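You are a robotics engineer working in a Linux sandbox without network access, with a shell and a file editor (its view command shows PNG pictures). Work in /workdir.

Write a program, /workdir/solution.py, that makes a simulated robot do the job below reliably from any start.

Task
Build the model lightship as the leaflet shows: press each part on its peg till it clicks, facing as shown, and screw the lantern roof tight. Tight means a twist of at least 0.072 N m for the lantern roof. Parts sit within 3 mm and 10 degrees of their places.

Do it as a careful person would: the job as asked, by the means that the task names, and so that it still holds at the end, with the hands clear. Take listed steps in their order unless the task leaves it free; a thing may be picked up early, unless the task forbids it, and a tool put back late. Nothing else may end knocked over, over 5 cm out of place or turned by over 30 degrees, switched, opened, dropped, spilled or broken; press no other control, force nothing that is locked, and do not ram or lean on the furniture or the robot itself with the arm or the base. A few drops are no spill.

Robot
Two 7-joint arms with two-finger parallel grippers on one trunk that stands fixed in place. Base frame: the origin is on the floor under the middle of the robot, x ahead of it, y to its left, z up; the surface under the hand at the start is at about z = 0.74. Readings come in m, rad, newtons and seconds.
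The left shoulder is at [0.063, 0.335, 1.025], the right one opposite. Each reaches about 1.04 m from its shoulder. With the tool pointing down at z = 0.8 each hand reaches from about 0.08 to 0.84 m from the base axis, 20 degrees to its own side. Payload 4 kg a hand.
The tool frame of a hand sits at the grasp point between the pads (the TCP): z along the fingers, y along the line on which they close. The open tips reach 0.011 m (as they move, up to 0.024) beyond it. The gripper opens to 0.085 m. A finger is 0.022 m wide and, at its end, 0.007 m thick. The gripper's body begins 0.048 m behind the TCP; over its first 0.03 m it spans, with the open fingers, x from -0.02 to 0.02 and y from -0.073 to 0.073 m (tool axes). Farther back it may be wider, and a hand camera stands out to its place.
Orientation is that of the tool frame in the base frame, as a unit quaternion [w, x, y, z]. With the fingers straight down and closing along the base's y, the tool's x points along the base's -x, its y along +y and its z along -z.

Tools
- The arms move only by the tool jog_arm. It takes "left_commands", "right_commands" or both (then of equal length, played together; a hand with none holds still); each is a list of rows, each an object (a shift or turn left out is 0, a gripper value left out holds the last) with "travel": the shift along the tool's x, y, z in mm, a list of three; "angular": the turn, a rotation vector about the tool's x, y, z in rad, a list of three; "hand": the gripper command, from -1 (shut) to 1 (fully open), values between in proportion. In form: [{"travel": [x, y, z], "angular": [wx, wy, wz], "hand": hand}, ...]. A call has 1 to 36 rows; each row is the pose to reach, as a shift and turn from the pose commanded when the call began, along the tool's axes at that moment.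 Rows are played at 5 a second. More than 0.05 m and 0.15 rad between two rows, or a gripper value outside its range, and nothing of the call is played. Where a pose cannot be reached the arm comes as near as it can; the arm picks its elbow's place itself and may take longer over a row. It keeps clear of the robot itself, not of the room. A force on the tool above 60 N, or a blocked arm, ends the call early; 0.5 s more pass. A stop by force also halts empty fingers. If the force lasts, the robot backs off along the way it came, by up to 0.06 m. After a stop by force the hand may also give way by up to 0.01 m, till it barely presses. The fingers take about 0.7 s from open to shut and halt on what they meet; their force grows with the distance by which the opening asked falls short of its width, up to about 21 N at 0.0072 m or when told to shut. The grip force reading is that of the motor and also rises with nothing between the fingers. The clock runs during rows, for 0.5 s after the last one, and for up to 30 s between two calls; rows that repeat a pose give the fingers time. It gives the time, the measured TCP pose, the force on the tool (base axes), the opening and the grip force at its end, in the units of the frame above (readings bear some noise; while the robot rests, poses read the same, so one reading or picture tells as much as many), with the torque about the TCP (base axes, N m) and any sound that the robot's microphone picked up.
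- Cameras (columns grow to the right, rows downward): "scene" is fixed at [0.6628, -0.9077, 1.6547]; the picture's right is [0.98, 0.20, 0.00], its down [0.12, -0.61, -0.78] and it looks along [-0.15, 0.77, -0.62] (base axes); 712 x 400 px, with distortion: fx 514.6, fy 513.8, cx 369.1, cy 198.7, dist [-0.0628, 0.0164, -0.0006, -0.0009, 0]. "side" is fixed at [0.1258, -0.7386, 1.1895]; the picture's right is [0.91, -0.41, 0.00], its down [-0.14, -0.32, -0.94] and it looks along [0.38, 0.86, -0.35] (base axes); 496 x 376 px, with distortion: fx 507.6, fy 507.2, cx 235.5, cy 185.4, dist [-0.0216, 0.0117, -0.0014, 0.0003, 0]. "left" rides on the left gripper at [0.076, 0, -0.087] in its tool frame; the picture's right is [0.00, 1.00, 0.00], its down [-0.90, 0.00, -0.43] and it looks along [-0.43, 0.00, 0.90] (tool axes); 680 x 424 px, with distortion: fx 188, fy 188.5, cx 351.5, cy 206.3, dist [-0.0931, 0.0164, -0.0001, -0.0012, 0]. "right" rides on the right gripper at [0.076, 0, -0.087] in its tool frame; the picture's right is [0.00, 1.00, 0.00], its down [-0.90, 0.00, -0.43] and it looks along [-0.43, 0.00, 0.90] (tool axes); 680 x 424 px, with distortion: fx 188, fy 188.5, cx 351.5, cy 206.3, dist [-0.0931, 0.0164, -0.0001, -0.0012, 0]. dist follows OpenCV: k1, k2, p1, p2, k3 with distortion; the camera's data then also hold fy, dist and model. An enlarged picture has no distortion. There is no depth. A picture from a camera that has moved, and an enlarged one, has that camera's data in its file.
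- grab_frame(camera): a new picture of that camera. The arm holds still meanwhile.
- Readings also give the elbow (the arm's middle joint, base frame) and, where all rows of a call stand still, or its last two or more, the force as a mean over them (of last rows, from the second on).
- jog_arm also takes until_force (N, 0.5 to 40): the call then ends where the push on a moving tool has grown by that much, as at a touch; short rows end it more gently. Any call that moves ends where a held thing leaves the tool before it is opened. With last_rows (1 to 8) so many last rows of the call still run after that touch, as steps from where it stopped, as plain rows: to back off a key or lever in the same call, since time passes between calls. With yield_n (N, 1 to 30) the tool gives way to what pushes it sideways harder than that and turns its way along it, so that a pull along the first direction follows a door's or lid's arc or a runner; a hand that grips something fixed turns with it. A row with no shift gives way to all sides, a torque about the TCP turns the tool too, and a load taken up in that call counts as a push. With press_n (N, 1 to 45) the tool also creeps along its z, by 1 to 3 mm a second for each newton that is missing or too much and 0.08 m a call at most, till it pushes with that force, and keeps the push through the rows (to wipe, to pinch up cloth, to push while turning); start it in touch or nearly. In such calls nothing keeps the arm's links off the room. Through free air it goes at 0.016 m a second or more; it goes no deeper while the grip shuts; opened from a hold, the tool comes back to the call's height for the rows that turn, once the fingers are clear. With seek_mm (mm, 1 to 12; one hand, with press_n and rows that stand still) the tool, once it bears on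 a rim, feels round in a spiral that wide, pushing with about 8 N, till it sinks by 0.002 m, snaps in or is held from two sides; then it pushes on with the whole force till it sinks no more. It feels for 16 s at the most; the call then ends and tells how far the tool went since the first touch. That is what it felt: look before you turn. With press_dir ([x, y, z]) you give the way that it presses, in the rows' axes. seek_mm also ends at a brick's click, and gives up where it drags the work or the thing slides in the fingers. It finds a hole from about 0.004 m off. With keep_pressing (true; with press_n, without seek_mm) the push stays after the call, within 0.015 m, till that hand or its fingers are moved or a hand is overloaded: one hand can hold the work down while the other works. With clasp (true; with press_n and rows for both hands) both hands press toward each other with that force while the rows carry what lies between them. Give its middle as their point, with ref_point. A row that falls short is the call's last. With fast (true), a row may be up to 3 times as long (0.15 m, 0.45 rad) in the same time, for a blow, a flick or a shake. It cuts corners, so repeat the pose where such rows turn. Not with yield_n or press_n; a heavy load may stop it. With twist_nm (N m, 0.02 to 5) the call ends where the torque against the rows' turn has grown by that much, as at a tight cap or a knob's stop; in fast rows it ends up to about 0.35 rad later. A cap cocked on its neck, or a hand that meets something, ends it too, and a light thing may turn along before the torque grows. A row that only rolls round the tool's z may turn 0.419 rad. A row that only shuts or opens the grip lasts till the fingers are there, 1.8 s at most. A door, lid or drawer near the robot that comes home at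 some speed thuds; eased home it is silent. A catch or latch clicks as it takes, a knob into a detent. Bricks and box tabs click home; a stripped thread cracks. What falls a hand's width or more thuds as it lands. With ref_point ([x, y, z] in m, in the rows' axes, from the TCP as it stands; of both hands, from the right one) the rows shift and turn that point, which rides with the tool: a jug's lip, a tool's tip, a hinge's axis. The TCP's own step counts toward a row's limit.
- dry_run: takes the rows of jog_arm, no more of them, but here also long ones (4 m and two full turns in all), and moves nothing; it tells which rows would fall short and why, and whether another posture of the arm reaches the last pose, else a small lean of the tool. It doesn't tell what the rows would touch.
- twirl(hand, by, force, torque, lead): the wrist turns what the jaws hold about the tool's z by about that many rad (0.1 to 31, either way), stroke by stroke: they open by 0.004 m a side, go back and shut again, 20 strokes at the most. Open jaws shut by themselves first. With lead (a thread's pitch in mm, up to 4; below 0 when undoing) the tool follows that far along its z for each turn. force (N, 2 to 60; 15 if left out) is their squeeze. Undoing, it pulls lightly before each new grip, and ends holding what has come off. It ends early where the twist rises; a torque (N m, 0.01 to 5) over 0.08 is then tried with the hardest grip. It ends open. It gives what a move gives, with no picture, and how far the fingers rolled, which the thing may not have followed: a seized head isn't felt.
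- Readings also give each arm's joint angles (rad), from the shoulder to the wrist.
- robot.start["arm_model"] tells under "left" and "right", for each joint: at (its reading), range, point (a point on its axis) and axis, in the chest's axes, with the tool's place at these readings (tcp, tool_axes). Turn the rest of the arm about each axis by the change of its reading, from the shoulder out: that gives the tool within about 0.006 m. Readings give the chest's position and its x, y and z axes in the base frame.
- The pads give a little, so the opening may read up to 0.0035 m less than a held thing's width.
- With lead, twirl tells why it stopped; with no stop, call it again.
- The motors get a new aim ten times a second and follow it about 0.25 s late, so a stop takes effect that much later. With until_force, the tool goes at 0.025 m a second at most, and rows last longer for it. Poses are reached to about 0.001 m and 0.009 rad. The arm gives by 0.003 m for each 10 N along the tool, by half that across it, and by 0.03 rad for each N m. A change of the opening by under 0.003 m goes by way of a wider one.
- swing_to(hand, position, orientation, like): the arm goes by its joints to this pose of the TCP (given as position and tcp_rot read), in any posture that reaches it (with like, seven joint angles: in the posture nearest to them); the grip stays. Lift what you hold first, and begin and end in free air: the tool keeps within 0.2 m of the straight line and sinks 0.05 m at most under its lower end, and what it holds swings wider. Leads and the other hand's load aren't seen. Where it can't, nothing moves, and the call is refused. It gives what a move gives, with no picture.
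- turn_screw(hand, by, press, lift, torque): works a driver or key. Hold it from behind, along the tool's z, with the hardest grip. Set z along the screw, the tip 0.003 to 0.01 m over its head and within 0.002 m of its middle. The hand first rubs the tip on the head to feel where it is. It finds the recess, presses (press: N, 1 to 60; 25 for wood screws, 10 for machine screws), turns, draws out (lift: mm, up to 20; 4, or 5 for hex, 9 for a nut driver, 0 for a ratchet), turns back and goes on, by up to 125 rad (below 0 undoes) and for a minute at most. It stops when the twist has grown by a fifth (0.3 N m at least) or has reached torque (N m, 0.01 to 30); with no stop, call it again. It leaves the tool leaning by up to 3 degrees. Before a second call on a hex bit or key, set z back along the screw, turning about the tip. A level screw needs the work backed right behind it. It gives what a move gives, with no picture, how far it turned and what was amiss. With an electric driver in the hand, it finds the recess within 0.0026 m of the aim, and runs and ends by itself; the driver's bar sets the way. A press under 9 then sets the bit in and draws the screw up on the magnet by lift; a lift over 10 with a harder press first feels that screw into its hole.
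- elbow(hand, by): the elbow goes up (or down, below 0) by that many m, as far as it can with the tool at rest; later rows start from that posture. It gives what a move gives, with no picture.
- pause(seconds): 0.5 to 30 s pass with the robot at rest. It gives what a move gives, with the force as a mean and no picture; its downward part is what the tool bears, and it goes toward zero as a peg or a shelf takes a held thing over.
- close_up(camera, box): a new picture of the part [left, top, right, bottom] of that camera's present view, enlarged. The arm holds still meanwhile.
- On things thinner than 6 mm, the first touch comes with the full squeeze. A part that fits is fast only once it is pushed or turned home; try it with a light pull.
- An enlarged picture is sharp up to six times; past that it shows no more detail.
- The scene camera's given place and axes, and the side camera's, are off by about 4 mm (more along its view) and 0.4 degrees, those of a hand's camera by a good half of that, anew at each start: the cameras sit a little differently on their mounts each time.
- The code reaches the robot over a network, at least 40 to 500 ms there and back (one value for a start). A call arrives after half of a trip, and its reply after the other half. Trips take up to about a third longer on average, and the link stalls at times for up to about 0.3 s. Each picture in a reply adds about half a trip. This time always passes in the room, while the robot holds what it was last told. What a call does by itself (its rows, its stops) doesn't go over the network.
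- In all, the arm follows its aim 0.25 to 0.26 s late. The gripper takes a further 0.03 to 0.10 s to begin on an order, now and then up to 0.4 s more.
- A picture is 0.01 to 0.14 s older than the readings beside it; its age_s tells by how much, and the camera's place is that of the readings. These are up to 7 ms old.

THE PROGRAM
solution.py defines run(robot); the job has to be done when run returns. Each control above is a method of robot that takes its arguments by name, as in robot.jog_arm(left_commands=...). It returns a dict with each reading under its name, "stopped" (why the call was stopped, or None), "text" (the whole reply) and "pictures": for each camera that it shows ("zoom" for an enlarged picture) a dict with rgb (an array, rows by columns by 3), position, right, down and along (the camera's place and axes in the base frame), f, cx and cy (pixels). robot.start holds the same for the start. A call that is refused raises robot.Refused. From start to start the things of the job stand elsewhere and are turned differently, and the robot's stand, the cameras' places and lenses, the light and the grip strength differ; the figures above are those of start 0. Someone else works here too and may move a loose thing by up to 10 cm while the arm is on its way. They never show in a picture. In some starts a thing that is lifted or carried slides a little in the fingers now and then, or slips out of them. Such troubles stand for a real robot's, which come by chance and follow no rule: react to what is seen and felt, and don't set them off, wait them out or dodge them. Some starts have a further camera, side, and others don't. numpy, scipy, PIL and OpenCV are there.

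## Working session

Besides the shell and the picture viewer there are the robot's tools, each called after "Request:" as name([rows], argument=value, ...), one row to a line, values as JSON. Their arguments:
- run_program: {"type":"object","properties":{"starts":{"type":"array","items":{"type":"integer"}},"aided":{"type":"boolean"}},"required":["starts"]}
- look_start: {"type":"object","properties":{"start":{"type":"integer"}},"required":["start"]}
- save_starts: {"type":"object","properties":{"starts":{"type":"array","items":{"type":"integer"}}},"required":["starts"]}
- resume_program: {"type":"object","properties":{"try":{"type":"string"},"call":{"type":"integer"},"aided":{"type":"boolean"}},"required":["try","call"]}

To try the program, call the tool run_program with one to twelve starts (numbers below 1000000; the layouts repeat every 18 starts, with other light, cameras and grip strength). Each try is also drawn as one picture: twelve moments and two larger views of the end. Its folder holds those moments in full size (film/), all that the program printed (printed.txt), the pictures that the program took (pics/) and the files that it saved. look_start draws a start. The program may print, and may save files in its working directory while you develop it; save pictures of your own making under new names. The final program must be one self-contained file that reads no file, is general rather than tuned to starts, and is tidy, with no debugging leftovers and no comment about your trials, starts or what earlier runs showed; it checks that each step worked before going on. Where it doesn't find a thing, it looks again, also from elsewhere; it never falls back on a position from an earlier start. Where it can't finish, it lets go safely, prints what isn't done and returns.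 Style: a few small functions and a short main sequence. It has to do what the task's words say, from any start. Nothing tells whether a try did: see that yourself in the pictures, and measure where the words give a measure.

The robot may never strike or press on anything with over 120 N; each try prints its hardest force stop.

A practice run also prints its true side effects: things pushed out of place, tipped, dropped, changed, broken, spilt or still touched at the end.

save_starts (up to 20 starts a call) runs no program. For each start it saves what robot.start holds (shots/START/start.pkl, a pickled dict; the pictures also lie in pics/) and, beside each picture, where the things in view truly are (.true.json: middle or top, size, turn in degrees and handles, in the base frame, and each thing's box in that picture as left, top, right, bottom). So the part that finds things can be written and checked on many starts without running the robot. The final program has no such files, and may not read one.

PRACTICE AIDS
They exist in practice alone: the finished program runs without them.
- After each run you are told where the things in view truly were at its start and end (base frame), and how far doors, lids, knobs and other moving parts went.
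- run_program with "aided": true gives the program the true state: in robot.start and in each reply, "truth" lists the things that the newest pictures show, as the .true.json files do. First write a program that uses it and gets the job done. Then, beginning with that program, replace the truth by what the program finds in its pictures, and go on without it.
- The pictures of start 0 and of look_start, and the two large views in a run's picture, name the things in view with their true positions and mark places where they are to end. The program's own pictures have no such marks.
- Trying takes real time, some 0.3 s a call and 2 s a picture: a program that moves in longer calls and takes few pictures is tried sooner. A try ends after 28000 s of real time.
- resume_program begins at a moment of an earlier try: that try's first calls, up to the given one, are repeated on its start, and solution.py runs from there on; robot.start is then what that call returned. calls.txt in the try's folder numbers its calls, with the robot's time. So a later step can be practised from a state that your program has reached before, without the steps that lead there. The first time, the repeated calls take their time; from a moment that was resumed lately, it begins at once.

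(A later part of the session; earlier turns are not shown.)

```bash
cd /workdir; cat src/g_look.py src/h_work.py src/z_main.py harness.py
```

```text
# ---------------------------------------------------------------- looking

STATIONS = [(0.28, 0), (0.43, 0), (0.57, 0.05), (0.69, 0.2)]


def survey(hands, aside=0.0):
    """Pictures of the whole table from above; the first round also calibrates the cameras."""
    views = []
    for hand, lanes in zip(hands, ((0.37, 0.15), (-0.29, -0.07))):
        pictures, pads, fresh = [], [], hand.mount is None
        for (turn, y), k in product(zip((1, -1), lanes), range(len(STATIONS))):
            x, tilt = STATIONS[::turn][k]
            if hand.move(pose([x - abs(aside), y + aside, 1.06], pointing(0, tilt))):
                raise Mishap(f"the {hand.side} arm was stopped on its way")
            pictures.append(hand.shoot([216, 40, 488, 210]))
            if fresh and turn == 1 and k > 1:
                pads.append(hand.shoot([251, 215, 451, 340]))
        if fresh:
            hand.calibrate(pictures, pads)
        views += [View(picture, hand.mount, hand.cast) for picture in pictures]
        hand.move(hand.home)
        hand.raise_elbow()
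    return views


def look_again(hands, scene, aside):
    """Find the ship and the loose parts afresh."""
    park(hands, scene)
    views = survey(hands, aside)
    scene.find_ship(views)
    scene.find_parts(views)
    trace("scene", scene=scene)  #D


def over(part, grasp):
    """The pose from which to look at a part before taking it and after letting it go."""
    tool = part.pose @ grasp.tool
    return raised(tool, max(50 * MM, part.pose[2, 3] + part.shape.high[2] - tool[2, 3] + 35 * MM))


def sight_part(hand, scene, part):
    """Take a close look at a loose part and correct its pose."""
    kind, covers = part.kind, [hand.fingers(), *scene.covers(part)]
    view = hand.look(part.box(15 * MM))
    stances = [upright((0, 0, part.pose[2, 3]), yaw_of(T)) for T in standing_ways(kind)]
    found = search([view], kind.shape, stances, part.pose[:3, 3] * [1, 1, 0], (0, 0), partial(scene.vacant, but=part), covers, 2)
    trace("pre", hand=hand, view=view, part=part, found=found)  #D
    if not found or found[0][0] < 0.2:
        scene.false_finds.append((kind, part.pose[:3, 3]))
        raise Mishap(f"the {kind.name} is not where it was")
    part.pose = min(alike(kind, found[0][1]) if kind.period else [pose(found[0][1][:3, 3], part.pose[:3, :3])],
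                    key=lambda T: np.linalg.norm(difference(T, part.pose)))


def sight_load(hand, view):
    """Correct the pose of the held part."""
    part, covers = hand.part, [hand.fingers()]
    axes = upright((0, 0, 0), yaw_of(hand.tool))[:3, :3]
    T = sweep([view], part.shape, part.pose, (4 * MM, MM), 0.1 * bool(part.kind.period), covers, axes)
    T = fit([view], part.shape, T, leeway((1, 1, 0.02), (0.002, 0.002, 0.05 if part.kind.period else 1e-4), axes), covers, MM)
    trace("load", hand=hand, view=view, part=part, T=T, covers=covers)  #D
    hand.held, part.pose = inverse(hand.tool) @ T, T


def sight_ship(hand, scene, view, covers):
    """Correct the pose of the ship, going by the next peg above all; returns how well the view bears it out."""
    ship, firmness = scene.ship, leeway((2, 2, 0.02), (1e-4, 1e-4, 0.003))
    before = scene.seat()  #D
    ship.pose = fit([view], ship.shape, sweep([view], ship.shape, ship.pose, (6 * MM, 6 * MM), 0, covers), firmness, covers, MM)
    seat = scene.seat()
    peg = fit([view], scene.peg(), seat, leeway((0.3, 0.3, 0.02), (1e-4,) * 3), [*covers, (scene.around_seat(peg=False), seat)], 0.8 * MM)
    trace("ship", hand=hand, view=view, scene=scene, before=before, peg=peg, covers=covers)  #D
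    ship.pose = peg @ inverse(seat) @ ship.pose
    return likeness([view], ship.shape, ship.pose, covers)


# ---------------------------------------------------------------- handling parts

# Where to try a part on its peg, in mm toward the camera and across: the camera judges the first less well.
TRIALS = [(0, 0), (0, 0), (0.7, 0), (-0.7, 0), (0, 0.5), (0, -0.5), (1.4, 0), (-1.4, 0)]


def pick_up(hand, part, grasp):
    tool = part.pose @ grasp.tool
    hand.grasp = grasp
    if hand.move(raised(tool, 0.03), tool, **GENTLY):
        raise Mishap(f"the fingers met something beside the {part.kind.name}")
    hand.settle(tool, within=MM)
    hand.grip(0)
    trace("grip", hand=hand, tool=tool)  #D
    if not grasp.widths[0] < hand.opening < grasp.widths[1]:
        raise Mishap(f"the fingers missed the {part.kind.name}")
    view = hand.look(part.box(5 * MM))
    hand.part, hand.held = part, inverse(hand.tool) @ part.pose
    sight_load(hand, view)
    hand.move(raised(hand.tool, 0.02), step=10 * MM)


def let_go(hand):
    """Open the fingers and draw them off upward."""
    grasp, hand.part, hand.grasp = hand.grasp, None, None
    hand.grip(grasp.opening)
    hand.move(raised(hand.tool, 0.05), step=15 * MM)


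def set_down(hand, scene, goal):
    """Stand the held part on the table."""
    travel(hand, scene, raised(goal, 0.015) @ inverse(hand.held))
    hand.move(raised(goal, -0.006) @ inverse(hand.held), step=1.5 * MM, until_force=3)
    hand.part.pose = upright([*hand.part.pose[:2, 3], TABLE], yaw_of(hand.part.pose))
    let_go(hand)


def viewpoint(hand, scene, goal):
    """A pose over the seat from which both the held part and its peg can be seen."""
    peg, points = scene.peg(), scene.obstacles(hand.part)
    top = apply(goal, peg.corners[peg.corners[:, 2] > peg.high[2] - 0.1 * MM])
    back = -upright((0, 0, 0), yaw_of(goal @ inverse(hand.held)))[:3, 0]
    poses = [raised(pose(back * behind * MM) @ goal, peg.high[2] + rise * MM)
             for rise, behind in ((20, 0), (32, 0), (32, 15), (45, 30))]
    for T in poses:
        tool = T @ inverse(hand.held)
        if not hand.part.shape.hides(apply(inverse(T), top), (inverse(T) @ tool @ CAMERA)[:3, 3], 3 * MM).any():
            if T is poses[0] or clearance(hand, tool, points) > 8 * MM:
                return tool
    return poses[0] @ inverse(hand.held)


def aim(hand, scene):
    """Bring the held part over its peg and look at the two together; returns the part's goal."""
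    part = hand.part
    for _ in range(3):
        stance = best_stance(hand.grasp, alike(part.kind, scene.seat()), scene.obstacles(part))[1]
        if stance is None:
            break
        spin = inverse(scene.seat()) @ stance
        travel(hand, scene, viewpoint(hand, scene, stance))
        view = hand.look(np.vstack([part.box(4 * MM), Thing(scene.peg(), scene.seat()).box(12 * MM)]))
        sight_load(hand, view)
        if sight_ship(hand, scene, view, [hand.fingers(), (part.shape, part.pose)]) > 0.3:
            return scene.seat() @ spin
        hand.move(raised(hand.tool, scene.skyline(part) + 0.03 - part.pose[2, 3]))
        scene.find_ship([hand.look(scene.ship.box(0.05))])
    raise Mishap("the ship is not where it was")


def push_down(hand, goal, depth, force, step):
    """Lower the held part to that height over its goal, or till it bears; returns the height that it got to."""
    hand.move(raised(goal, depth) @ inverse(hand.held), step=step, until_force=force)
    trace("push", hand=hand, goal=goal, force=force)  #D
    return hand.part.pose[2, 3] - goal[2, 3]


def thread_on(hand, goal, length):
    """Get the held part's hole over a peg of that length."""
    ahead = upright((0, 0, 0), yaw_of(hand.tool))[:3, :2]
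    for trial in TRIALS:
        spot = pose(ahead @ trial * MM) @ goal
        above = raised(spot, length + 1.5 * MM) @ inverse(hand.held)
        hand.move(pose([*above[:2, 3], max(above[2, 3], hand.tool[2, 3])], above[:3, :3]), above, step=12 * MM)
        hand.settle(above, hand.held[:3, 3])
        trace("above", hand=hand, goal=goal, trial=trial)  #D
        if push_down(hand, spot, length - 6 * MM, 4 if hand.part.kind in SLIDING else 7, 0.8 * MM) < length - 2.5 * MM:
            return
        hand.move(raised(hand.tool, 2 * MM))
    raise Mishap(f"the {hand.part.kind.name} does not go on its peg")


def press_home(hand, goal):
    """Push the part down its peg till it clicks, or bears if it is one that only slides on."""
    for force in (10, 14, 18, 22):
        line = pose([*hand.part.pose[:2, 3], goal[2, 3]], hand.part.pose[:3, :3])
        low = push_down(hand, line, -8 * MM, force, MM) < 1.5 * MM
        if "pop" in hand.heard:
            hand.move(raised(hand.tool, 4 * MM))
            hand.heard = ""
        elif low and ("snap" in hand.heard or hand.part.kind in SLIDING and hand.reply["stopped"]):
            return
    if "snap" not in hand.heard:
        raise Mishap(f"the {hand.part.kind.name} does not go home")


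def screw_tight(hand, goal):
    """Set the roof on its thread, take it from as straight above as the arm can, and turn it till it is tight."""
    push_down(hand, goal, -3 * MM, 6, MM)
    rim, hand.part = apply(hand.part.pose, [0, 0, 4.5 * MM]), None
    hand.grip(hand.grasp.opening)
    tools = (pose(rim, pointing(hand.bearing(hand.tool)[0], tilt)) @ pose([0, 0, -0.014]) for tilt in np.arange(0, 0.1, 0.01))
    hand.move(min(tools, key=lambda tool: max(hand.strain(tool), 0.98)), step=5 * MM)
    trace("plumb", hand=hand)  #D
    for _ in range(4):
        hand.note(hand.robot.twirl(hand=hand.side, by=8 * np.pi, force=15, torque=0.11, lead=0.7))
        trace("twirl", hand=hand)  #D
        if "torque" in (hand.reply["stopped"] or ""):
            return
    raise Mishap("the lantern roof does not get tight")


def check_seated(hand, scene, part):
    covers = [hand.fingers()]
    view = hand.look(Thing(part.shape, scene.seat()).box(15 * MM))
    whole = Shape(*scene.ship.shape.solids, *shifted(part.shape.solids, scene.steps[0][1]))
    ship = sweep([view], whole, scene.ship.pose, (5 * MM, 5 * MM), 0, covers)
    scene.ship.pose = fit([view], whole, ship, leeway((2, 2, 0.02), (1e-4, 1e-4, 0.003)), covers, MM)
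    trace("after", hand=hand, view=view, scene=scene, part=part, covers=covers)  #D


def mount(hand, scene):
    """Fit the held part to the ship."""
    part, goal = hand.part, aim(hand, scene)
    hand.heard = ""
    thread_on(hand, goal, scene.peg().high[2])
    if part.kind is ROOF:
        screw_tight(hand, goal)
    else:
        press_home(hand, goal)
    let_go(hand)
    check_seated(hand, scene, part)
    scene.build(part)


def advance(hands, scene):
    """Make one move toward getting the next part mounted."""
    kind = scene.steps[0][0]
    move = min([Move()] + [plan(hands, scene, part) for part in scene.loose(kind)], key=attrgetter("cost"))
    trace("plan", move=move, scene=scene)  #D
    if not move.part:
        raise Mishap(f"no {kind.name} is in sight and in reach")
    part, hand = move.part, move.grasp.hand
    park([other for other in hands if other is not hand], scene)
    part.pose = move.start
    travel(hand, scene, over(part, move.grasp), move.grasp.opening)
    sight_part(hand, scene, part)
    if np.linalg.norm(difference(part.pose, move.start) / np.repeat([5 * MM, 0.2], 3)) > 1:
        return
    pick_up(hand, part, move.grasp)
    if move.final:
        mount(hand, scene)
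    else:
        set_down(hand, scene, move.goal)


def free_hands(hands, scene):
    """Put down whatever the hands still hold, and draw them off."""
    for hand in hands:
        if hand.part and hand.opening > 2 * MM:
            spot = scene.free_spot(np.array([0.36, 0.12 * hand.sign, TABLE]), hand.part)
            stances = [upright(spot, yaw) for yaw in np.arange(0, 6.28, np.pi / 12)]
            set_down(hand, scene, best_stance(hand.grasp, stances, scene.obstacles(hand.part))[1])
        elif hand.grasp:
            let_go(hand)


# ---------------------------------------------------------------- the job

def build(robot, hands, scene):
    """Work through the leaflet's steps, with several goes at each."""
    goes, upset = 0, False
    while scene.steps and goes < 8:
        left = len(scene.steps)
        try:
            free_hands(hands, scene)
            if upset:
                look_again(hands, scene, 0.035 * (-1) ** goes)
            checkpoint(hands, scene, goes)  #D
            upset = False
            advance(hands, scene)
        except (Mishap, robot.Refused) as mishap:
            print(mishap)
            upset = True
            trace("mishap", hands=hands, scene=scene, goes=goes)  #D
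        goes = goes + 1 if len(scene.steps) == left else 0


def run(robot):
    hands = [Hand(robot, "left"), Hand(robot, "right")]
    for hand in reversed(hands):
        hand.unfold()
    scene = Scene(survey(hands))
    trace("scene", scene=scene)  #D
    build(robot, hands, scene)
    park(hands, scene)
    if scene.steps:
        print("not mounted:", ", ".join(kind.name for kind, _ in scene.steps))


# ---- development harness
import pickle, time, traceback, os, json, sys
TRACE=[]; CALLS=[]; CTX={'n0':0}
KINDS={k.name:k for k,_ in STEPS}
def mm(x): return '['+' '.join('%.1f'%v for v in np.ravel(x)*1e3)+']'
def deg(a): return '%.1f'%np.degrees(a)
class Proxy:
    def __init__(s,r): s.r=r; s.start=r.start; s.Refused=r.Refused
    def __getattr__(s,name):
        def call(**kw):
            try: rep=getattr(s.r,name)(**kw)
            except s.Refused as e: CALLS.append((name,kw,{'refused':str(e)})); print('REFUSED',name,e); raise
            CALLS.append((name,kw,rep)); CTX['t']=rep.get('t',CTX.get('t'))
            if rep.get('truth'): CTX['truth']=rep['truth']
            odd={k:v for k,v in rep.items() if not k.startswith(('left_','right_','left joints','right joints','chest','stopped in row','head pan','hardest','stops so')) and k not in('t','text','stopped','truth','pictures') and v!='snap'}
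            st=rep.get('stopped')
            if st and 'as was asked' in st: st=None
            if (odd or st) and name not in('twirl','close_up'): print('   !',ncall(),name,st or '',odd or '')
            return rep
        return call
def ncall(): return CTX['n0']+len(CALLS)
def pack(scene):
    return dict(ship=scene.ship.pose,leaflet=scene.leaflet.pose,done=len(STEPS)-len(scene.steps),parts=[(p.kind.name,p.pose) for p in scene.parts],racks=[r.pose for r in scene.racks],blocked=scene.blocked,clutter=scene.clutter)
def built(n): return Shape(*HULL.solids,*[s for k,p in STEPS[:n] for s in shifted(k.shape.solids,p)])
def unpack(d):
    s=Scene.__new__(Scene); s.ship=Thing(built(d['done']),d['ship']); s.leaflet=Thing(LEAFLET,d['leaflet']); s.steps=list(STEPS[d['done']:]); s.false_finds=[]
    s.parts=[Thing(KINDS[n].shape,T,KINDS[n]) for n,T in d['parts']]; s.racks=[Thing(RACK,T) for T in d['racks']]; s.blocked,s.clutter=d['blocked'],d['clutter']
    return s
def checkpoint(hands,scene,goes):
    n=len(STEPS)-len(scene.steps)
    TRACE.append(dict(tag='state',call=ncall(),scene=pack(scene),hands=[(h.mount,h.bias,h.cast) for h in hands],goes=goes))
    if n>=CTX.get('stop',99): raise KeyboardInterrupt
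def true_of(kind,T):
    c=[t for t in CTX.get('truth',[]) if t['name'].endswith(kind.name)]
    if not c: return ''
    m=apply(T,kind.shape.middle); t=min(c,key=lambda t:np.linalg.norm(t['centre'][:2]-m[:2]))
    return ' vs true '+mm(m-t['centre'])+(' '+deg(wrap(yaw_of(T)-np.radians(t['yaw']),kind.period)) if kind.period else '')+(f" TILT {t['tilt']}" if t['tilt']>1 else '')
def trace(tag,**k):
    h=k.get('hand'); v=k.get('view'); e=dict(tag=tag,call=ncall()); o=None
    if h is not None:
        e.update(side=h.side,tool=h.tool,opening=h.opening,mount=h.mount,cast=h.cast,held=h.held,t=h.reply['t']); ax=upright((0,0,0),yaw_of(h.tool))[:3,:3]
        F=h.reply[h.side+'_wrist_force']
    if v is not None: e['view']=max(i for i,c in enumerate(CALLS) if c[0]=='close_up')
    if 'part' in k: p=k['part']; e.update(kind=p.kind.name,pose=p.pose)
    if 'scene' in k: sc=k['scene']; e.update(ship=sc.ship.pose,done=len(STEPS)-len(sc.steps))
    if tag=='scene':
        e['scene']=pack(sc); want=[kk.name for kk,_ in sc.steps]
        for p in sc.parts: want.remove(p.kind.name)
        o=f"ship {mm(sc.ship.pose[:2,3])} {deg(yaw_of(sc.ship.pose))} missing {want} t {CTX['t']} real {time.time()-CTX['t0']:.0f}"
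    elif tag=='plan':
        m=k['move']; g=m.grasp; n=len(STEPS)-len(sc.steps)
        print(f'== {n} {sc.steps[0][0].name} call {ncall()} t {CTX.get("t")} real {time.time()-CTX["t0"]:.0f}',*([] if g is None else [g.hand.side,'final' if m.final else 'RELAY',f'cost {m.cost:.1f} tilt {deg(np.pi-lean_of(g.tool))} w {mm([g.widths[1]-.004,g.opening])} head',deg(yaw_of(m.start@g.tool)),deg(yaw_of(m.goal@g.tool)),'at',mm(m.start[:2,3])]))
        if g: e.update(grasp=g.tool,start=m.start,goal=m.goal,final=m.final)
    elif tag=='pre':
        f=e['found']=k['found']; o=' '.join('%.2f'%s for s,_ in f)+(f" d {mm((f[0][1]-p.pose)[:2,3])} {deg(wrap(yaw_of(f[0][1])-yaw_of(p.pose),p.kind.period or 1e-6))}{true_of(p.kind,f[0][1])}" if f else '')
    elif tag=='grip': o=f"{mm(h.opening)} off {mm(difference(h.tool,k['tool'])[:3]@ax)} F {F}"
    elif tag=='load':
        T=e['T']=k['T']; o=f"d {mm((T-p.pose)[:3,3]@ax)} {mm(difference(T,p.pose)[3:]@ax)} like {likeness([v],p.shape,T,k['covers']):.2f} open {mm(h.opening)}{true_of(p.kind,T)}"
    elif tag=='ship':
        e['peg']=k['peg']; cov=k['covers']
        o=f"d {mm((sc.seat()-k['before'])[:2,3])} like {likeness([v],sc.ship.shape,sc.ship.pose,cov):.2f} peg {mm((k['peg']-sc.seat())[:3,3]@ax)} sup {support(v,sc.peg(),k['peg'],cov+[(sc.around_seat(False),sc.seat())]):.2f}"
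    elif tag in('above','push'):
        e.update(goal=k['goal'],pose=h.part.pose,F=F); o=f"{k.get('trial',k.get('force'))} {mm((h.part.pose-k['goal'])[:3,3]@ax)} F {F} {'' if h.reply['stopped'] or tag=='above' else 'free'} {h.heard}"
    elif tag=='plumb': o=f'tilt {deg(np.pi-lean_of(h.tool))} strain {h.strain(h.tool):.2f} {h.reply[h.side+"_joint angles"]}'
    elif tag=='twirl': o=f"z {mm(h.tool[2,3]-TABLE)} M {h.reply[h.side+'_moment']} {({a:b for a,b in h.reply.items() if a in('fingers rolled','strokes','heard','stopped')})}"
    elif tag=='after':
        cov=k['covers']+[(sc.ship.shape,sc.ship.pose)]; T=fit([v],p.shape,sweep([v],p.shape,sc.seat(),(1e-4,1e-4,8*MM),0,cov),leeway((.1,.1,2),(1e-4,1e-4,.1)),cov,MM)
        o=f"like {likeness([v],p.shape,sc.seat(),cov):.2f} dz {mm((T-sc.seat())[2,3])} {likeness([v],p.shape,T,cov):.2f}{true_of(p.kind,sc.seat())}"
    TRACE.append(e)
    if o is not None: print('  ',tag,o)
    if tag=='mishap' and k['goes']>=CTX.get('halt',99): raise KeyboardInterrupt
_run=run
def run(robot):
    CTX['t0']=time.time(); robot=Proxy(robot)
    try:
        if os.path.exists('/workdir/cfg.json'): CTX.update(json.load(open('/workdir/cfg.json')))
        if robot.start.get('t',1)>0:
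            d=pickle.load(open(f"/workdir/runs/{CTX['try']}/trace.pkl",'rb')); st=[e for e in d['trace'] if e['tag']=='state' and e['call']==CTX['call']][0]
            CTX['n0']=st['call']; now=robot.pause(seconds=0.5); robot.start={**d['start'],**{k:v for k,v in now.items() if k!='pictures'}}
            hands=[Hand(robot,'left'),Hand(robot,'right')]
            for h,(m,b,c) in zip(hands,st['hands']): h.mount,h.bias,h.cast=m,b,c
            scene=unpack(st['scene'])
            if 'exp' in CTX: exec(open(CTX['exp']).read(),globals()); experiment(robot,hands,scene)
            else: build(robot,hands,scene); park(hands,scene)
        else: _run(robot)
    except KeyboardInterrupt: print('halted')
    except Exception: print(traceback.format_exc())
    pickle.dump(dict(trace=TRACE,calls=CALLS,start=dict(robot.start)),open('trace.pkl','wb')); print('calls',ncall(),'t',CTX.get('t'),'real',round(time.time()-CTX['t0']))
```

```bash
cd /workdir; cut -c1-150 runs/016_start21/printed.txt | grep -v -E "^   (above|grip|load|ship|pre|push|after)" | head -80; echo; cut -c1-150 runs/016_start23/printed.txt | grep -v -E "^   (above|grip|load|ship|pre|push|after)" | head -80
```

```text
   scene ship [684.5 32.7] -90.5 missing [] t 60.1 real 486
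== 0 windlass call 40 t 60.1 real 491 left final cost 6.1 tilt 16.0 w [16.0 30.0] head -86.1 -0.5 at [653.2 272.9]
== 1 deckhouse call 60 t 130.0 real 580 left final cost 1.5 tilt 0.0 w [40.0 54.0] head -85.9 -90.5 at [550.1 119.1]
== 2 ventilator call 83 t 177.2 real 673 right final cost 3.3 tilt 8.0 w [13.6 27.6] head 135.5 -0.6 at [577.3 -59.9]
== 3 ventilator call 109 t 239.6 real 769 left final cost 3.7 tilt 8.0 w [13.6 27.6] head 24.0 -0.2 at [455.8 355.5]
== 4 lifeboat call 134 t 287.9 real 841 left final cost 1.4 tilt 0.0 w [15.6 29.6] head 42.3 -90.6 at [632.4 327.3]
== 5 lifeboat call 158 t 336.5 real 906 left final cost 2.7 tilt 8.0 w [15.6 29.6] head -33.7 89.3 at [470.4 411.0]
== 6 fog horn call 180 t 378.5 real 972 left final cost 4.6 tilt 8.0 w [18.5 32.5] head 11.4 -0.7 at [697.8 361.2]
== 7 funnel call 201 t 417.9 real 1034 left final cost 1.5 tilt 0.0 w [19.0 33.0] head -15.0 -90.7 at [560.8 237.8]
== 8 wheelhouse call 224 t 457.6 real 1096 left final cost 2.1 tilt 0.0 w [34.0 48.0] head 12.3 -90.6 at [578.7 15.1]
== 9 light tower call 244 t 499.4 real 1155 left final cost 2.5 tilt 8.0 w [24.5 38.5] head -0.0 -30.6 at [552.0 323.5]
== 10 railed gallery call 267 t 542.6 real 1217 left final cost 2.9 tilt 8.0 w [46.0 60.0] head -45.0 -30.7 at [470.1 -6.8]
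== 11 beacon lens call 291 t 590.5 real 1288 right final cost 6.5 tilt 8.0 w [15.6 29.6] head 15.0 29.3 at [584.3 -121.2]
the beacon lens does not go home
   scene ship [684.8 32.6] -90.6 missing [] t 711.0 real 1545
== 11 beacon lens call 358 t 711.0 real 1547 right final cost 6.5 tilt 8.0 w [15.6 29.6] head 45.0 29.4 at [477.6 -10.9]
== 12 lantern sleeve call 380 t 783.6 real 1647 left final cost 4.0 tilt 8.0 w [25.0 39.0] head -45.0 -30.6 at [431.9 -91.2]
== 13 lantern roof call 405 t 835.0 real 1730 right final cost 4.0 tilt 8.0 w [29.6 43.6] head 75.0 29.3 at [490.1 -211.9]
   plumb tilt 3.0 strain 0.97 [0.616, 1.14, 0.693, 0.433, -0.637, 1.606, 0.166]
   twirl z [169.3] M [0.02, -0.02, 0.01] {'stopped': None, 'fingers rolled': 15.359, 'strokes': 6}
   twirl z [169.8] M [-0.01, -0.03, -0.02] {'stopped': 'the twist at the wrist rose to the torque asked for', 'fingers rolled': 3.159, 'strokes': 4}
== 14 buoy call 434 t 981.4 real 2004 right final cost 0.2 tilt 0.0 w [18.0 32.0] head -0.0 29.4 at [577.7 -302.4]
== 15 mast call 459 t 1030.2 real 2078 left final cost 6.5 tilt 24.0 w [12.0 26.0] head -45.0 -15.7 at [643.3 -239.1]
== 16 mast call 484 t 1087.0 real 2158 right final cost 2.0 tilt 0.0 w [12.0 26.0] head 15.0 29.3 at [707.4 -239.1]
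calls 510 t 1141.9 real 2237

   scene ship [604.0 35.8] -87.8 missing [] t 48.9 real 515
== 0 windlass call 40 t 48.9 real 517 left final cost 3.2 tilt 0.0 w [16.0 30.0] head 24.5 2.2 at [468.0 233.0]
== 1 deckhouse call 80 t 136.6 real 642 left final cost 0.9 tilt 0.0 w [40.0 54.0] head -20.9 92.3 at [454.6 170.6]
   ! 95 elbow  {'left hand out of reach, approached as far as the arm can': 'row 1'}
== 2 ventilator call 106 t 183.2 real 726 right final cost 0.4 tilt 0.0 w [13.6 27.6] head 36.0 2.4 at [485.2 2.7]
== 3 ventilator call 129 t 224.4 real 789 left final cost 1.6 tilt 0.0 w [13.6 27.6] head -48.9 2.4 at [339.3 259.0]
== 4 lifeboat call 155 t 266.6 real 853 left final cost 0.8 tilt 0.0 w [15.6 29.6] head 83.9 -87.7 at [629.4 324.7]
== 5 lifeboat call 180 t 307.3 real 919 left final cost 1.7 tilt 0.0 w [15.6 29.6] head -124.2 -87.6 at [586.9 398.9]
   ! 182 jog_arm  {'the left upper arm leant on something, up to 31 N': ''}
   ! 183 pause  {'the left upper arm leant on something, up to 25 N': ''}
   ! 185 jog_arm stopped in row 13 (left hand): the arm was blocked (upper arm on something outside); the commanded pose is now the measured one {'the
the fingers met something beside the lifeboat
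   scene ship [603.3 36.3] -87.7 missing [] t 357.8 real 1087
== 5 lifeboat call 223 t 357.8 real 1087 left final cost 1.7 tilt 0.0 w [15.6 29.6] head -123.9 -87.7 at [586.1 399.5]
== 6 fog horn call 248 t 424.5 real 1169 left final cost 4.5 tilt 8.0 w [18.5 32.5] head -46.0 2.4 at [360.5 195.5]
== 7 funnel call 270 t 459.3 real 1224 left final cost 2.5 tilt 0.0 w [19.0 33.0] head -90.0 -87.7 at [760.0 291.1]
== 8 wheelhouse call 295 t 496.1 real 1279 left final cost 0.5 tilt 0.0 w [34.0 48.0] head -63.2 -87.7 at [418.5 71.8]
== 9 light tower call 320 t 533.1 real 1335 left final cost 0.3 tilt 0.0 w [24.5 38.5] head -45.0 -27.6 at [335.0 94.5]
== 10 railed gallery call 342 t 569.5 real 1394 right final cost 0.6 tilt 0.0 w [46.0 60.0] head 15.0 32.3 at [486.6 -175.4]
== 11 beacon lens call 368 t 614.7 real 1481 right final cost 3.3 tilt 0.0 w [15.6 29.6] head 30.0 32.4 at [410.3 -78.4]
== 12 lantern sleeve call 394 t 655.7 real 1551 right final cost 1.0 tilt 0.0 w [25.0 39.0] head 30.0 32.4 at [592.0 -306.1]
the lantern sleeve does not go home
   scene ship [603.2 36.2] -87.7 missing [] t 753.7 real 1794
== 12 lantern sleeve call 462 t 753.7 real 1794 right final cost 1.0 tilt 0.0 w [25.0 39.0] head 30.0 32.3 at [368.7 -120.7]
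== 13 lantern roof call 488 t 822.9 real 1889 right final cost 1.7 tilt 0.0 w [29.6 43.6] head 30.0 32.4 at [350.9 -214.7]
   plumb tilt 0.3 strain 0.77 [0.792, 0.972, 0.672, 0.852, -0.543, 1.459, 0.26]
   twirl z [168.9] M [-0.03, -0.01, -0.06] {'stopped': None, 'fingers rolled': 15.708, 'strokes': 6}
   twirl z [169.0] M [0.01, 0.0, -0.03] {'stopped': 'the twist at the wrist rose to the torque asked for', 'fingers rolled': 3.194, 'strokes': 4}
== 14 buoy call 517 t 957.6 real 2131 right final cost 0.2 tilt 0.0 w [18.0 32.0] head 30.0 32.4 at [477.1 -108.4]
== 15 mast call 543 t 997.3 real 2205 right final cost 4.7 tilt 16.0 w [12.0 26.0] head 15.0 47.4 at [606.1 -240.4]
== 16 mast call 567 t 1038.9 real 2272 right final cost 0.2 tilt 0.0 w [12.0 26.0] head 15.0 32.4 at [542.2 -240.3]
calls 595 t 1085.5 real 2344
```

```bash
cd /workdir; grep -n -B12 -A25 "pop" runs/016_start20/printed.txt | cut -c1-170 | head -90; ls runs/016_start20 runs
```

```text
82-   push 10 [-0.3 -0.2 0.1] F [-0.1, -0.2, 1.1]  snap
83-   after like 0.63 dz [0.0] 0.64 vs true [-0.3 0.5 0.1]
84-== 8 wheelhouse call 227 t 391.1 real 1103 left final cost 9.0 tilt 24.0 w [34.0 48.0] head -5.5 -90.2 at [405.2 411.7]
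85-no clear way 4.8
86-   ! 230 elbow  {'left hand out of reach, approached as far as the arm can': 'row 1'}
87-   pre 0.70 d [-0.1 -0.2] -0.3 vs true [-1.0 0.6 -0.0] 0.2
88-   grip [34.0] off [-0.3 -0.4 0.4] F [0.2, 0.3, 0.6]
89-   load d [-0.2 -0.5 0.0] [-0.0 0.1 9.2] like 0.67 open [34.0] vs true [-1.2 0.1 -0.0] -0.3
90-   load d [-0.6 0.3 0.0] [-0.1 -0.4 2.2] like 0.59 open [34.0] vs true [0.1 0.6 0.1] -0.0
91-   ship d [-0.0 -0.8] like 0.47 peg [0.0 0.0 -0.0] sup 0.25
92-   above (0, 0) [0.2 -0.3 8.9] F [0.7, -0.7, -0.3]  
93-   push 7 [-0.2 0.7 1.9] F [3.3, -0.8, -1.1] free 
94:   ! 244 jog_arm  {'heard': 'snap, pop'}
95:   push 10 [0.5 0.2 -0.0] F [1.2, -0.4, 0.5]  snap, pop
96-   push 14 [-0.0 0.1 0.2] F [1.4, -0.3, 0.9]  
97-   push 18 [0.1 0.1 0.0] F [-3.3, 2.1, 15.0] free 
98-   push 22 [-0.0 0.2 0.0] F [-5.9, 4.3, 29.8] free 
99-the wheelhouse does not go home
100-the left arm was stopped on its way
101-the left arm was stopped on its way
102-halted
103-calls 254 t 453.4 real 1199
runs:
002_start0
003_start0
004_start0
005_start0
006_start0
006_start15
006_start6
007_start0
007_start14
008_start0
009_start0
010_start0
011_start0
011_start1
011_start2
011_start3
011_start4
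011_start5
011_start6
011_start7
011_start8
012_start10
012_start11
012_start12
012_start13
012_start14
012_start15
012_start16
012_start17
012_start9
013_start0
013_start8
014_start0
014_start8
015_start18
015_start26
016_start19
016_start20
016_start21
016_start22
016_start23
016_start24

runs/016_start20:
calls.txt
film
film.png
pics
printed.txt
solution.py
trace.pkl
```

```bash
cd /workdir; grep -n -A22 "== 11 beacon lens call 291" runs/016_start21/printed.txt | cut -c1-170; echo ------; grep -n -A20 "== 12 lantern sleeve call 394" runs/016_start23/printed.txt | cut -c1-170; echo -----;  grep -n -A9 "== 5 lifeboat call 180" runs/016_start23/printed.txt | cut -c1-400; echo ----; grep -n -B10 -A8 "pop" runs/016_start22/printed.txt | cut -c1-170 | head -40
```

```text
112:== 11 beacon lens call 291 t 590.5 real 1288 right final cost 6.5 tilt 8.0 w [15.6 29.6] head 15.0 29.3 at [584.3 -121.2]
113-   pre 0.67 d [-0.0 -0.3] -0.0 vs true [0.3 0.5 0.6]
114-   grip [15.6] off [-0.1 -0.1 -0.3] F [-0.4, 0.4, 0.1]
115-   load d [-0.2 -0.2 0.0] [0.0 -0.1 -0.0] like 0.42 open [15.6] vs true [0.2 1.3 -0.4]
116-   load d [0.1 -0.0 0.0] [-0.1 -0.1 0.0] like 0.49 open [15.6] vs true [0.2 1.0 0.0]
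117-   ship d [0.2 -0.1] like 0.56 peg [0.0 0.3 -0.0] sup 0.38
118-   above (0, 0) [0.0 -0.6 31.7] F [-0.8, -0.6, 0.1]  
119-   push 4 [0.5 0.4 24.2] F [-0.1, -0.2, 0.5] free 
120-   push 10 [-0.1 -0.2 -0.0] F [-3.1, -2.0, 8.6] free 
121-   push 14 [1.4 0.1 -2.0] F [-3.9, -3.0, 14.6] free 
122-   push 18 [0.9 -0.2 -4.8] F [-2.3, -2.6, 19.2] free 
123-   push 22 [0.5 0.1 -5.7] F [-4.1, -2.5, 21.6] free 
124-the beacon lens does not go home
125-   scene ship [684.8 32.6] -90.6 missing [] t 711.0 real 1545
126-== 11 beacon lens call 358 t 711.0 real 1547 right final cost 6.5 tilt 8.0 w [15.6 29.6] head 45.0 29.4 at [477.6 -10.9]
127-   pre 0.70 d [-0.0 0.2] 0.0 vs true [-0.5 0.3 0.6]
128-   grip [14.9] off [0.5 -0.2 0.5] F [0.6, -0.3, 0.8]
129-   load d [-0.4 -0.7 0.0] [0.0 -0.0 -0.0] like 0.42 open [14.9] vs true [-0.3 0.6 -0.4]
130-   load d [0.1 -0.0 0.0] [-0.0 -0.1 0.0] like 0.48 open [14.9] vs true [0.3 0.6 0.1]
131-   ship d [0.0 -0.1] like 0.51 peg [-0.0 0.3 -0.0] sup 0.30
132-   above (0, 0) [0.4 -0.1 32.4] F [-1.2, -0.4, 0.8]  
133-   push 4 [-0.2 0.7 23.4] F [0.0, -1.0, -0.7] free 
134-   push 10 [0.2 -0.6 -0.1] F [1.2, -0.2, 0.4]  
------
136:== 12 lantern sleeve call 394 t 655.7 real 1551 right final cost 1.0 tilt 0.0 w [25.0 39.0] head 30.0 32.4 at [592.0 -306.1]
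137-   pre 0.38 0.10 d [-0.4 -0.1] -0.0 vs true [-0.4 -0.1 -0.0]
138-   grip [26.1] off [0.8 0.7 -0.3] F [-0.7, 0.3, -0.5]
139-   load d [-0.1 0.4 -0.0] [0.1 0.3 0.0] like 0.56 open [26.1] vs true [-0.6 -0.9 -0.0]
140-   load d [-0.3 -0.4 0.0] [0.0 0.1 -0.0] like 0.47 open [26.1] vs true [-0.5 -1.5 0.1]
141-   ship d [-0.1 -0.1] like 0.39 peg [0.0 -0.1 -0.0] sup 0.28
142-   above (0, 0) [0.8 -0.9 34.1] F [0.4, -0.5, -1.1]  
143-   push 4 [0.6 0.2 26.9] F [0.5, -0.1, 0.0] free 
144-   push 10 [1.1 1.4 2.7] F [-0.7, 1.2, 0.7]  
145-   push 14 [-0.1 -1.4 -0.1] F [-2.3, -2.2, 12.0] free 
146-   push 18 [1.0 -0.1 -5.8] F [-2.2, -2.7, 13.7] free 
147-   push 22 [-0.0 0.0 -5.9] F [-1.0, -3.0, 18.0] free 
148-the lantern sleeve does not go home
149-   scene ship [603.2 36.2] -87.7 missing [] t 753.7 real 1794
150-== 12 lantern sleeve call 462 t 753.7 real 1794 right final cost 1.0 tilt 0.0 w [25.0 39.0] head 30.0 32.3 at [368.7 -120.7]
151-   pre 0.45 d [0.6 0.5] -0.0 vs true [-0.7 -0.2 -0.0]
152-   grip [25.7] off [0.3 0.9 -0.1] F [0.6, -0.3, 0.5]
153-   load d [-0.2 0.8 0.0] [0.1 0.0 0.0] like 0.59 open [25.7] vs true [-0.2 -0.6 -0.0]
154-   load d [-0.2 -0.4 -0.0] [0.2 0.1 -0.0] like 0.43 open [25.7] vs true [-0.3 -1.7 0.4]
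155-   ship d [-0.4 -1.3] like 0.47 peg [-0.0 -0.0 0.0] sup 0.27
156-   above (0, 0) [0.5 0.1 34.5] F [-0.1, -0.4, 0.4]  
-----
59:== 5 lifeboat call 180 t 307.3 real 919 left final cost 1.7 tilt 0.0 w [15.6 29.6] head -124.2 -87.6 at [586.9 398.9]
60-   ! 182 jog_arm  {'the left upper arm leant on something, up to 31 N': ''}
61-   ! 183 pause  {'the left upper arm leant on something, up to 25 N': ''}
62-   pre 0.87 d [-0.2 0.1] 0.3 vs true [-1.3 -0.0 0.5] 0.1
63-   ! 185 jog_arm stopped in row 13 (left hand): the arm was blocked (upper arm on something outside); the commanded pose is now the measured one {'the left upper arm leant on something, up to 61 N': ''}
64-the fingers met something beside the lifeboat
65-   scene ship [603.3 36.3] -87.7 missing [] t 357.8 real 1087
66-== 5 lifeboat call 223 t 357.8 real 1087 left final cost 1.7 tilt 0.0 w [15.6 29.6] head -123.9 -87.7 at [586.1 399.5]
67-   pre 0.85 0.14 d [0.7 -0.3] 0.2 vs true [-1.2 0.2 0.5] 0.3
68-   grip [15.0] off [0.7 -0.3 -0.2] F [-1.2, 0.0, 0.8]
----
72-   push 10 [0.3 0.6 0.9] F [1.9, 1.6, 0.0]  snap
73-   after like 0.32 dz [0.0] 0.29 vs true [-1.3 -0.1 -0.7] 0.1
74-== 7 funnel call 212 t 355.7 real 1042 left final cost 0.4 tilt 0.0 w [19.0 33.0] head -30.0 -89.9 at [386.7 149.2]
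75-   pre 0.63 d [0.4 -0.0] 0.0 vs true [-0.9 0.2 0.1]
76-   grip [18.6] off [0.3 0.7 0.4] F [0.3, -0.4, 1.1]
77-   load d [-0.3 0.7 -0.0] [-0.1 -0.4 -0.0] like 0.64 open [18.6] vs true [-0.8 0.9 0.1]
78-   load d [0.0 0.0 0.0] [0.0 -0.5 0.0] like 0.60 open [18.6] vs true [-0.4 0.7 0.3]
79-   ship d [0.2 0.3] like 0.73 peg [0.1 0.1 -0.0] sup 0.32
80-   above (0, 0) [-0.3 -0.2 8.6] F [-0.6, -0.7, -0.5]  
81-   push 7 [-0.1 -0.1 2.6] F [0.3, -3.2, 0.3] free 
82:   ! 232 jog_arm  {'heard': 'snap, pop'}
83:   push 10 [-0.2 0.1 0.1] F [0.0, -3.3, -0.8]  snap, pop
84-   push 14 [0.2 0.4 0.1] F [0.7, -1.4, 1.5]  
85-   push 18 [0.0 0.1 0.0] F [-5.5, 2.8, 15.0] free 
86-   push 22 [0.2 0.2 -2.4] F [-5.9, 0.7, 23.0] free 
87-the funnel does not go home
88-the left arm was stopped on its way
89-the left arm was stopped on its way
90-halted
91-calls 243 t 412.8 real 1138
```

```bash
cd /workdir; cat dev.py; cat ed.py; cat fake.py | head -120
```

```text
import glob,pickle,json,os,sys,time
from PIL import Image
for f in sorted(glob.glob('/workdir/src/*.py')): exec(compile(open(f).read(),f,'exec'))
np.set_printoptions(suppress=True,linewidth=200,precision=3)
def draw(view,items,covers=(),up=1):
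    im=cv2.resize(view.rgb,None,fx=up,fy=up,interpolation=cv2.INTER_CUBIC) if up!=1 else view.rgb.copy()
    for k,(shape,T) in enumerate(items):
        _,px,nn=drawn(view,seen_edges(view,shape,T,covers,1500),T)
        for p in px: cv2.circle(im,tuple(int(v) for v in ((p+.5)*up-.5)*16),14,[(255,0,255),(0,255,255),(255,255,0)][k%3],-1,cv2.LINE_AA,4)
    return im
def sheet(ims,out='/workdir/v/t.png',cols=3,scale=1):
    ims=[cv2.resize(i,None,fx=scale,fy=scale,interpolation=cv2.INTER_AREA) if scale!=1 else i for i in ims]
    h=max(i.shape[0] for i in ims); w=max(i.shape[1] for i in ims)
    W=np.zeros((h*((len(ims)+cols-1)//cols),w*cols,3),'u1')
    for k,i in enumerate(ims): W[h*(k//cols):h*(k//cols)+i.shape[0],w*(k%cols):w*(k%cols)+i.shape[1]]=i
    Image.fromarray(W).save(out)
def L(f): return pickle.load(open(f,'rb'))
def orthoim(v,x,y,z,half,S,yaw=0):
    n=np.arange(-int(half[0]/S),int(half[0]/S)+1)*S; m=np.arange(-int(half[1]/S),int(half[1]/S)+1)*S
    X,Y=np.meshgrid(n,-m)
    P=apply(upright((x,y,z),yaw),np.stack([X,Y,0*X],-1))
    px=v.pixels(P).astype('f4')
    return cv2.remap(v.rgb,px[...,0],px[...,1],cv2.INTER_CUBIC)
def grid(im,S,step=0.005):
    im=im.copy(); h,w=im.shape[:2]; cx,cy=(w-1)/2,(h-1)/2
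    for k in range(-100,101):
        x=int(round(cx+k*step/S)); y=int(round(cy-k*step/S))
        if 0<=x<w:
            im[:,x]=im[:,x]*0.7+(75 if k%2==0 else 30)
            if k%2==0: cv2.putText(im,str(round(k*step*1000)),(x+2,12),0,0.38,(255,255,0))
        if 0<=y<h:
            im[y]=im[y]*0.7+(75 if k%2==0 else 30)
            if k%2==0: cv2.putText(im,str(round(k*step*1000)),(2,y-2),0,0.38,(255,255,0))
    return im
M0L=pose(np.array([-1.341,-2.235,0.185])*1e-3,np.array([-3.765,0.059,3.417])*1e-3)
def D(s): return L(glob.glob(f'/workdir/runs/01[12]_start{s}/data.pkl')[0])
def TR(run): return L(f'/workdir/runs/{run}/trace.pkl')
def built(n): return Shape(*HULL.solids,*[s for k,p in STEPS[:n] for s in shifted(k.shape.solids,p)])
KINDS={k.name:k for k,_ in STEPS}
def VW(d,e): return View(d['calls'][e['view']][2]['pictures']['zoom'],e['mount'],e.get('cast',(0,0,0)))
def SV(d,k=0):
    """the views of the k-th survey"""
    m=[e for e in d['trace'] if e['tag']=='state'][0]['hands']
    return [View(r['pictures']['zoom'],*m[a['camera']=='right'][::2]) for n,a,r in d['calls'] if n=='close_up' and a['box']==[216,40,488,210]][16*k:16*k+16]
def FG(e): return fingers(round(e['opening']/MM)),e['tool']
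def unpack(d):
    s=Scene.__new__(Scene); s.ship=Thing(built(d['done']),d['ship']); s.leaflet=Thing(LEAFLET,d['leaflet']); s.steps=list(STEPS[d['done']:]); s.false_finds=[]
    s.parts=[Thing(KINDS[n].shape,T,KINDS[n]) for n,T in d['parts']]; s.racks=[Thing(RACK,T) for T in d['racks']]; s.blocked,s.clutter=d['blocked'],d['clutter']
    return s
def HANDS(n=0):
    class R: start=L(f'/workdir/shots/{n}/start.pkl')
    return [Hand(R,'left'),Hand(R,'right')]
def trace(*a,**k): pass
def OV(s):
    """old surveys, with their casts"""
    M=L('/workdir/tmp/mounts.pkl'); log=[e for e in D(s)['log'] if e['tag']=='survey']; out=[]
    for side in('left','right'):
        ps=[e['pic'] for e in log if e['side']==side]; c=np.vstack([View(p).chroma[::4,::4].reshape(-1,3) for p in ps]); g=c[(c[:,0]<-.2)&(c[:,1]-c[:,0]>.2),:2]
        out+=[View(p,M[s,side],(*(np.median(g,0)-[-.345,-.005]),0)) for p in ps]
    return out
def sub(f,a,b):
    f='/workdir/'+(f if '/' in f or f=='harness.py' else 'src/'+f); s=open(f).read(); assert s.count(a)==1,(f,a,s.count(a)); open(f,'w').write(s.replace(a,b))
def span(f,a,b,new):
    f='/workdir/'+(f if '/' in f or f=='harness.py' else 'src/'+f); s=open(f).read(); i=s.index(a); j=s.index(b,i+1) if b else len(s); open(f,'w').write(s[:i]+new+s[j:])
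"""kinematic stand-in to catch plain errors: python fake.py START"""
import sys,os,pickle,numpy as np
import solution as S
from solution import *
class Fake:
    class Refused(Exception): pass
    def __init__(s,n):
        s.start=pickle.load(open(f'/workdir/shots/{n}/start.pkl','rb'))
        s.T={k:Hand(s,k).tool for k in('left','right')}; s.o={k:.085 for k in s.T}; s.t=0; s.hands=None
    def rep(s,**more):
        r=dict(s.start); r['t']=round(s.t,1); r.pop('pictures'); r.pop('arm_model')
        for k,T in s.T.items():
            q=Rotation.from_matrix(T[:3,:3]).as_quat(); r[k+'_position']=T[:3,3].tolist(); r[k+'_tcp_rot']=[q[3],*q[:3]]; r[k+'_opening']=s.o[k]
            h=HANDS[k]; r[k+'_elbow']=apply(T,[0,0,-WRIST_TO_TCP])-FOREARM*h.forearm(T)[:,0]
        return r|more
    def jog_arm(s,left_commands=None,right_commands=None,**kw):
        more={}
        for k,rows in(('left',left_commands),('right',right_commands)):
            if rows:
                assert len(rows)<=36; T0=s.T[k]; h=HANDS[k]
                for r in rows:
                    T=T0@pose(np.array(r['travel'])*MM,r['angular']); d=difference(T,s.T[k]); assert np.linalg.norm(d[:3])<.05 and np.linalg.norm(d[3:])<.15,d
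                    if h.strain(T)>1.04: print('      strain',k,round(h.strain(T),2),T[:3,3].round(2))
                    s.T[k]=T; s.t+=max(.2,np.linalg.norm(d[:3])/.025 if 'until_force' in kw else 0)
                    if 'hand' in r: s.o[k]=(r['hand']+1)/2*.085 if r['hand']>-1 else h.grasp.widths[0]+.004
                s.t+=.7
                if kw.get('until_force',0)>=10: more.update(heard='snap',stopped='as was asked')
        return s.rep(**more)
    def swing_to(s,hand,position,orientation,like=None):
        s.T[hand]=pose(position,Rotation.from_quat([*orientation[1:],orientation[0]]).as_matrix()); s.t+=7; return s.rep()
    def twirl(s,**k): return s.rep(stopped='torque')
    def pause(s,seconds): s.t+=seconds+.2; return s.rep()
    def close_up(s,camera,box):
        assert 0<=box[0]<box[2]<680 and 0<=box[1]<box[3]<424,box
        C=s.T[camera]@CAMERA; k=680/(box[2]-box[0]); s.t+=.3
        return dict(pictures={'zoom':dict(rgb=np.full((423,680,3),100,'u1'),position=C[:3,3],right=C[:3,0],down=C[:3,1],along=C[:3,2],f=188*k,cx=(351.5-box[0])*k,cy=(206.3-box[1])*k)})
HANDS={}
init=Hand.__init__
def ini(h,r,side): init(h,r,side); HANDS[side]=h
Hand.__init__=ini; Hand.calibrate=lambda h,v,w:h.__dict__.update(mount=np.eye(4),cast=(0,0,0))
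n=int(sys.argv[1]); d=pickle.load(open(f'/workdir/tmp/found{n}.pkl','rb'))
Scene.__init__=lambda s,v:s.__dict__.update(unpack(d).__dict__)
sw=S.sweep
S.sweep=lambda views,shape,T,*a,**k:(sw(views,shape,T,*a,**k) if QUICK else 0,T)[1]
QUICK=len(sys.argv)>2
S.likeness=lambda *a,**k:.9
sp=S.sight_part
def sight(hand,scene,part):
    S.search=lambda *a,**k:[(.9,part.pose)]; sp(hand,scene,part)
S.sight_part=sight
os.makedirs(f'/workdir/tmp/f{n}',exist_ok=True); os.chdir(f'/workdir/tmp/f{n}'); S.run(Fake(n))
```

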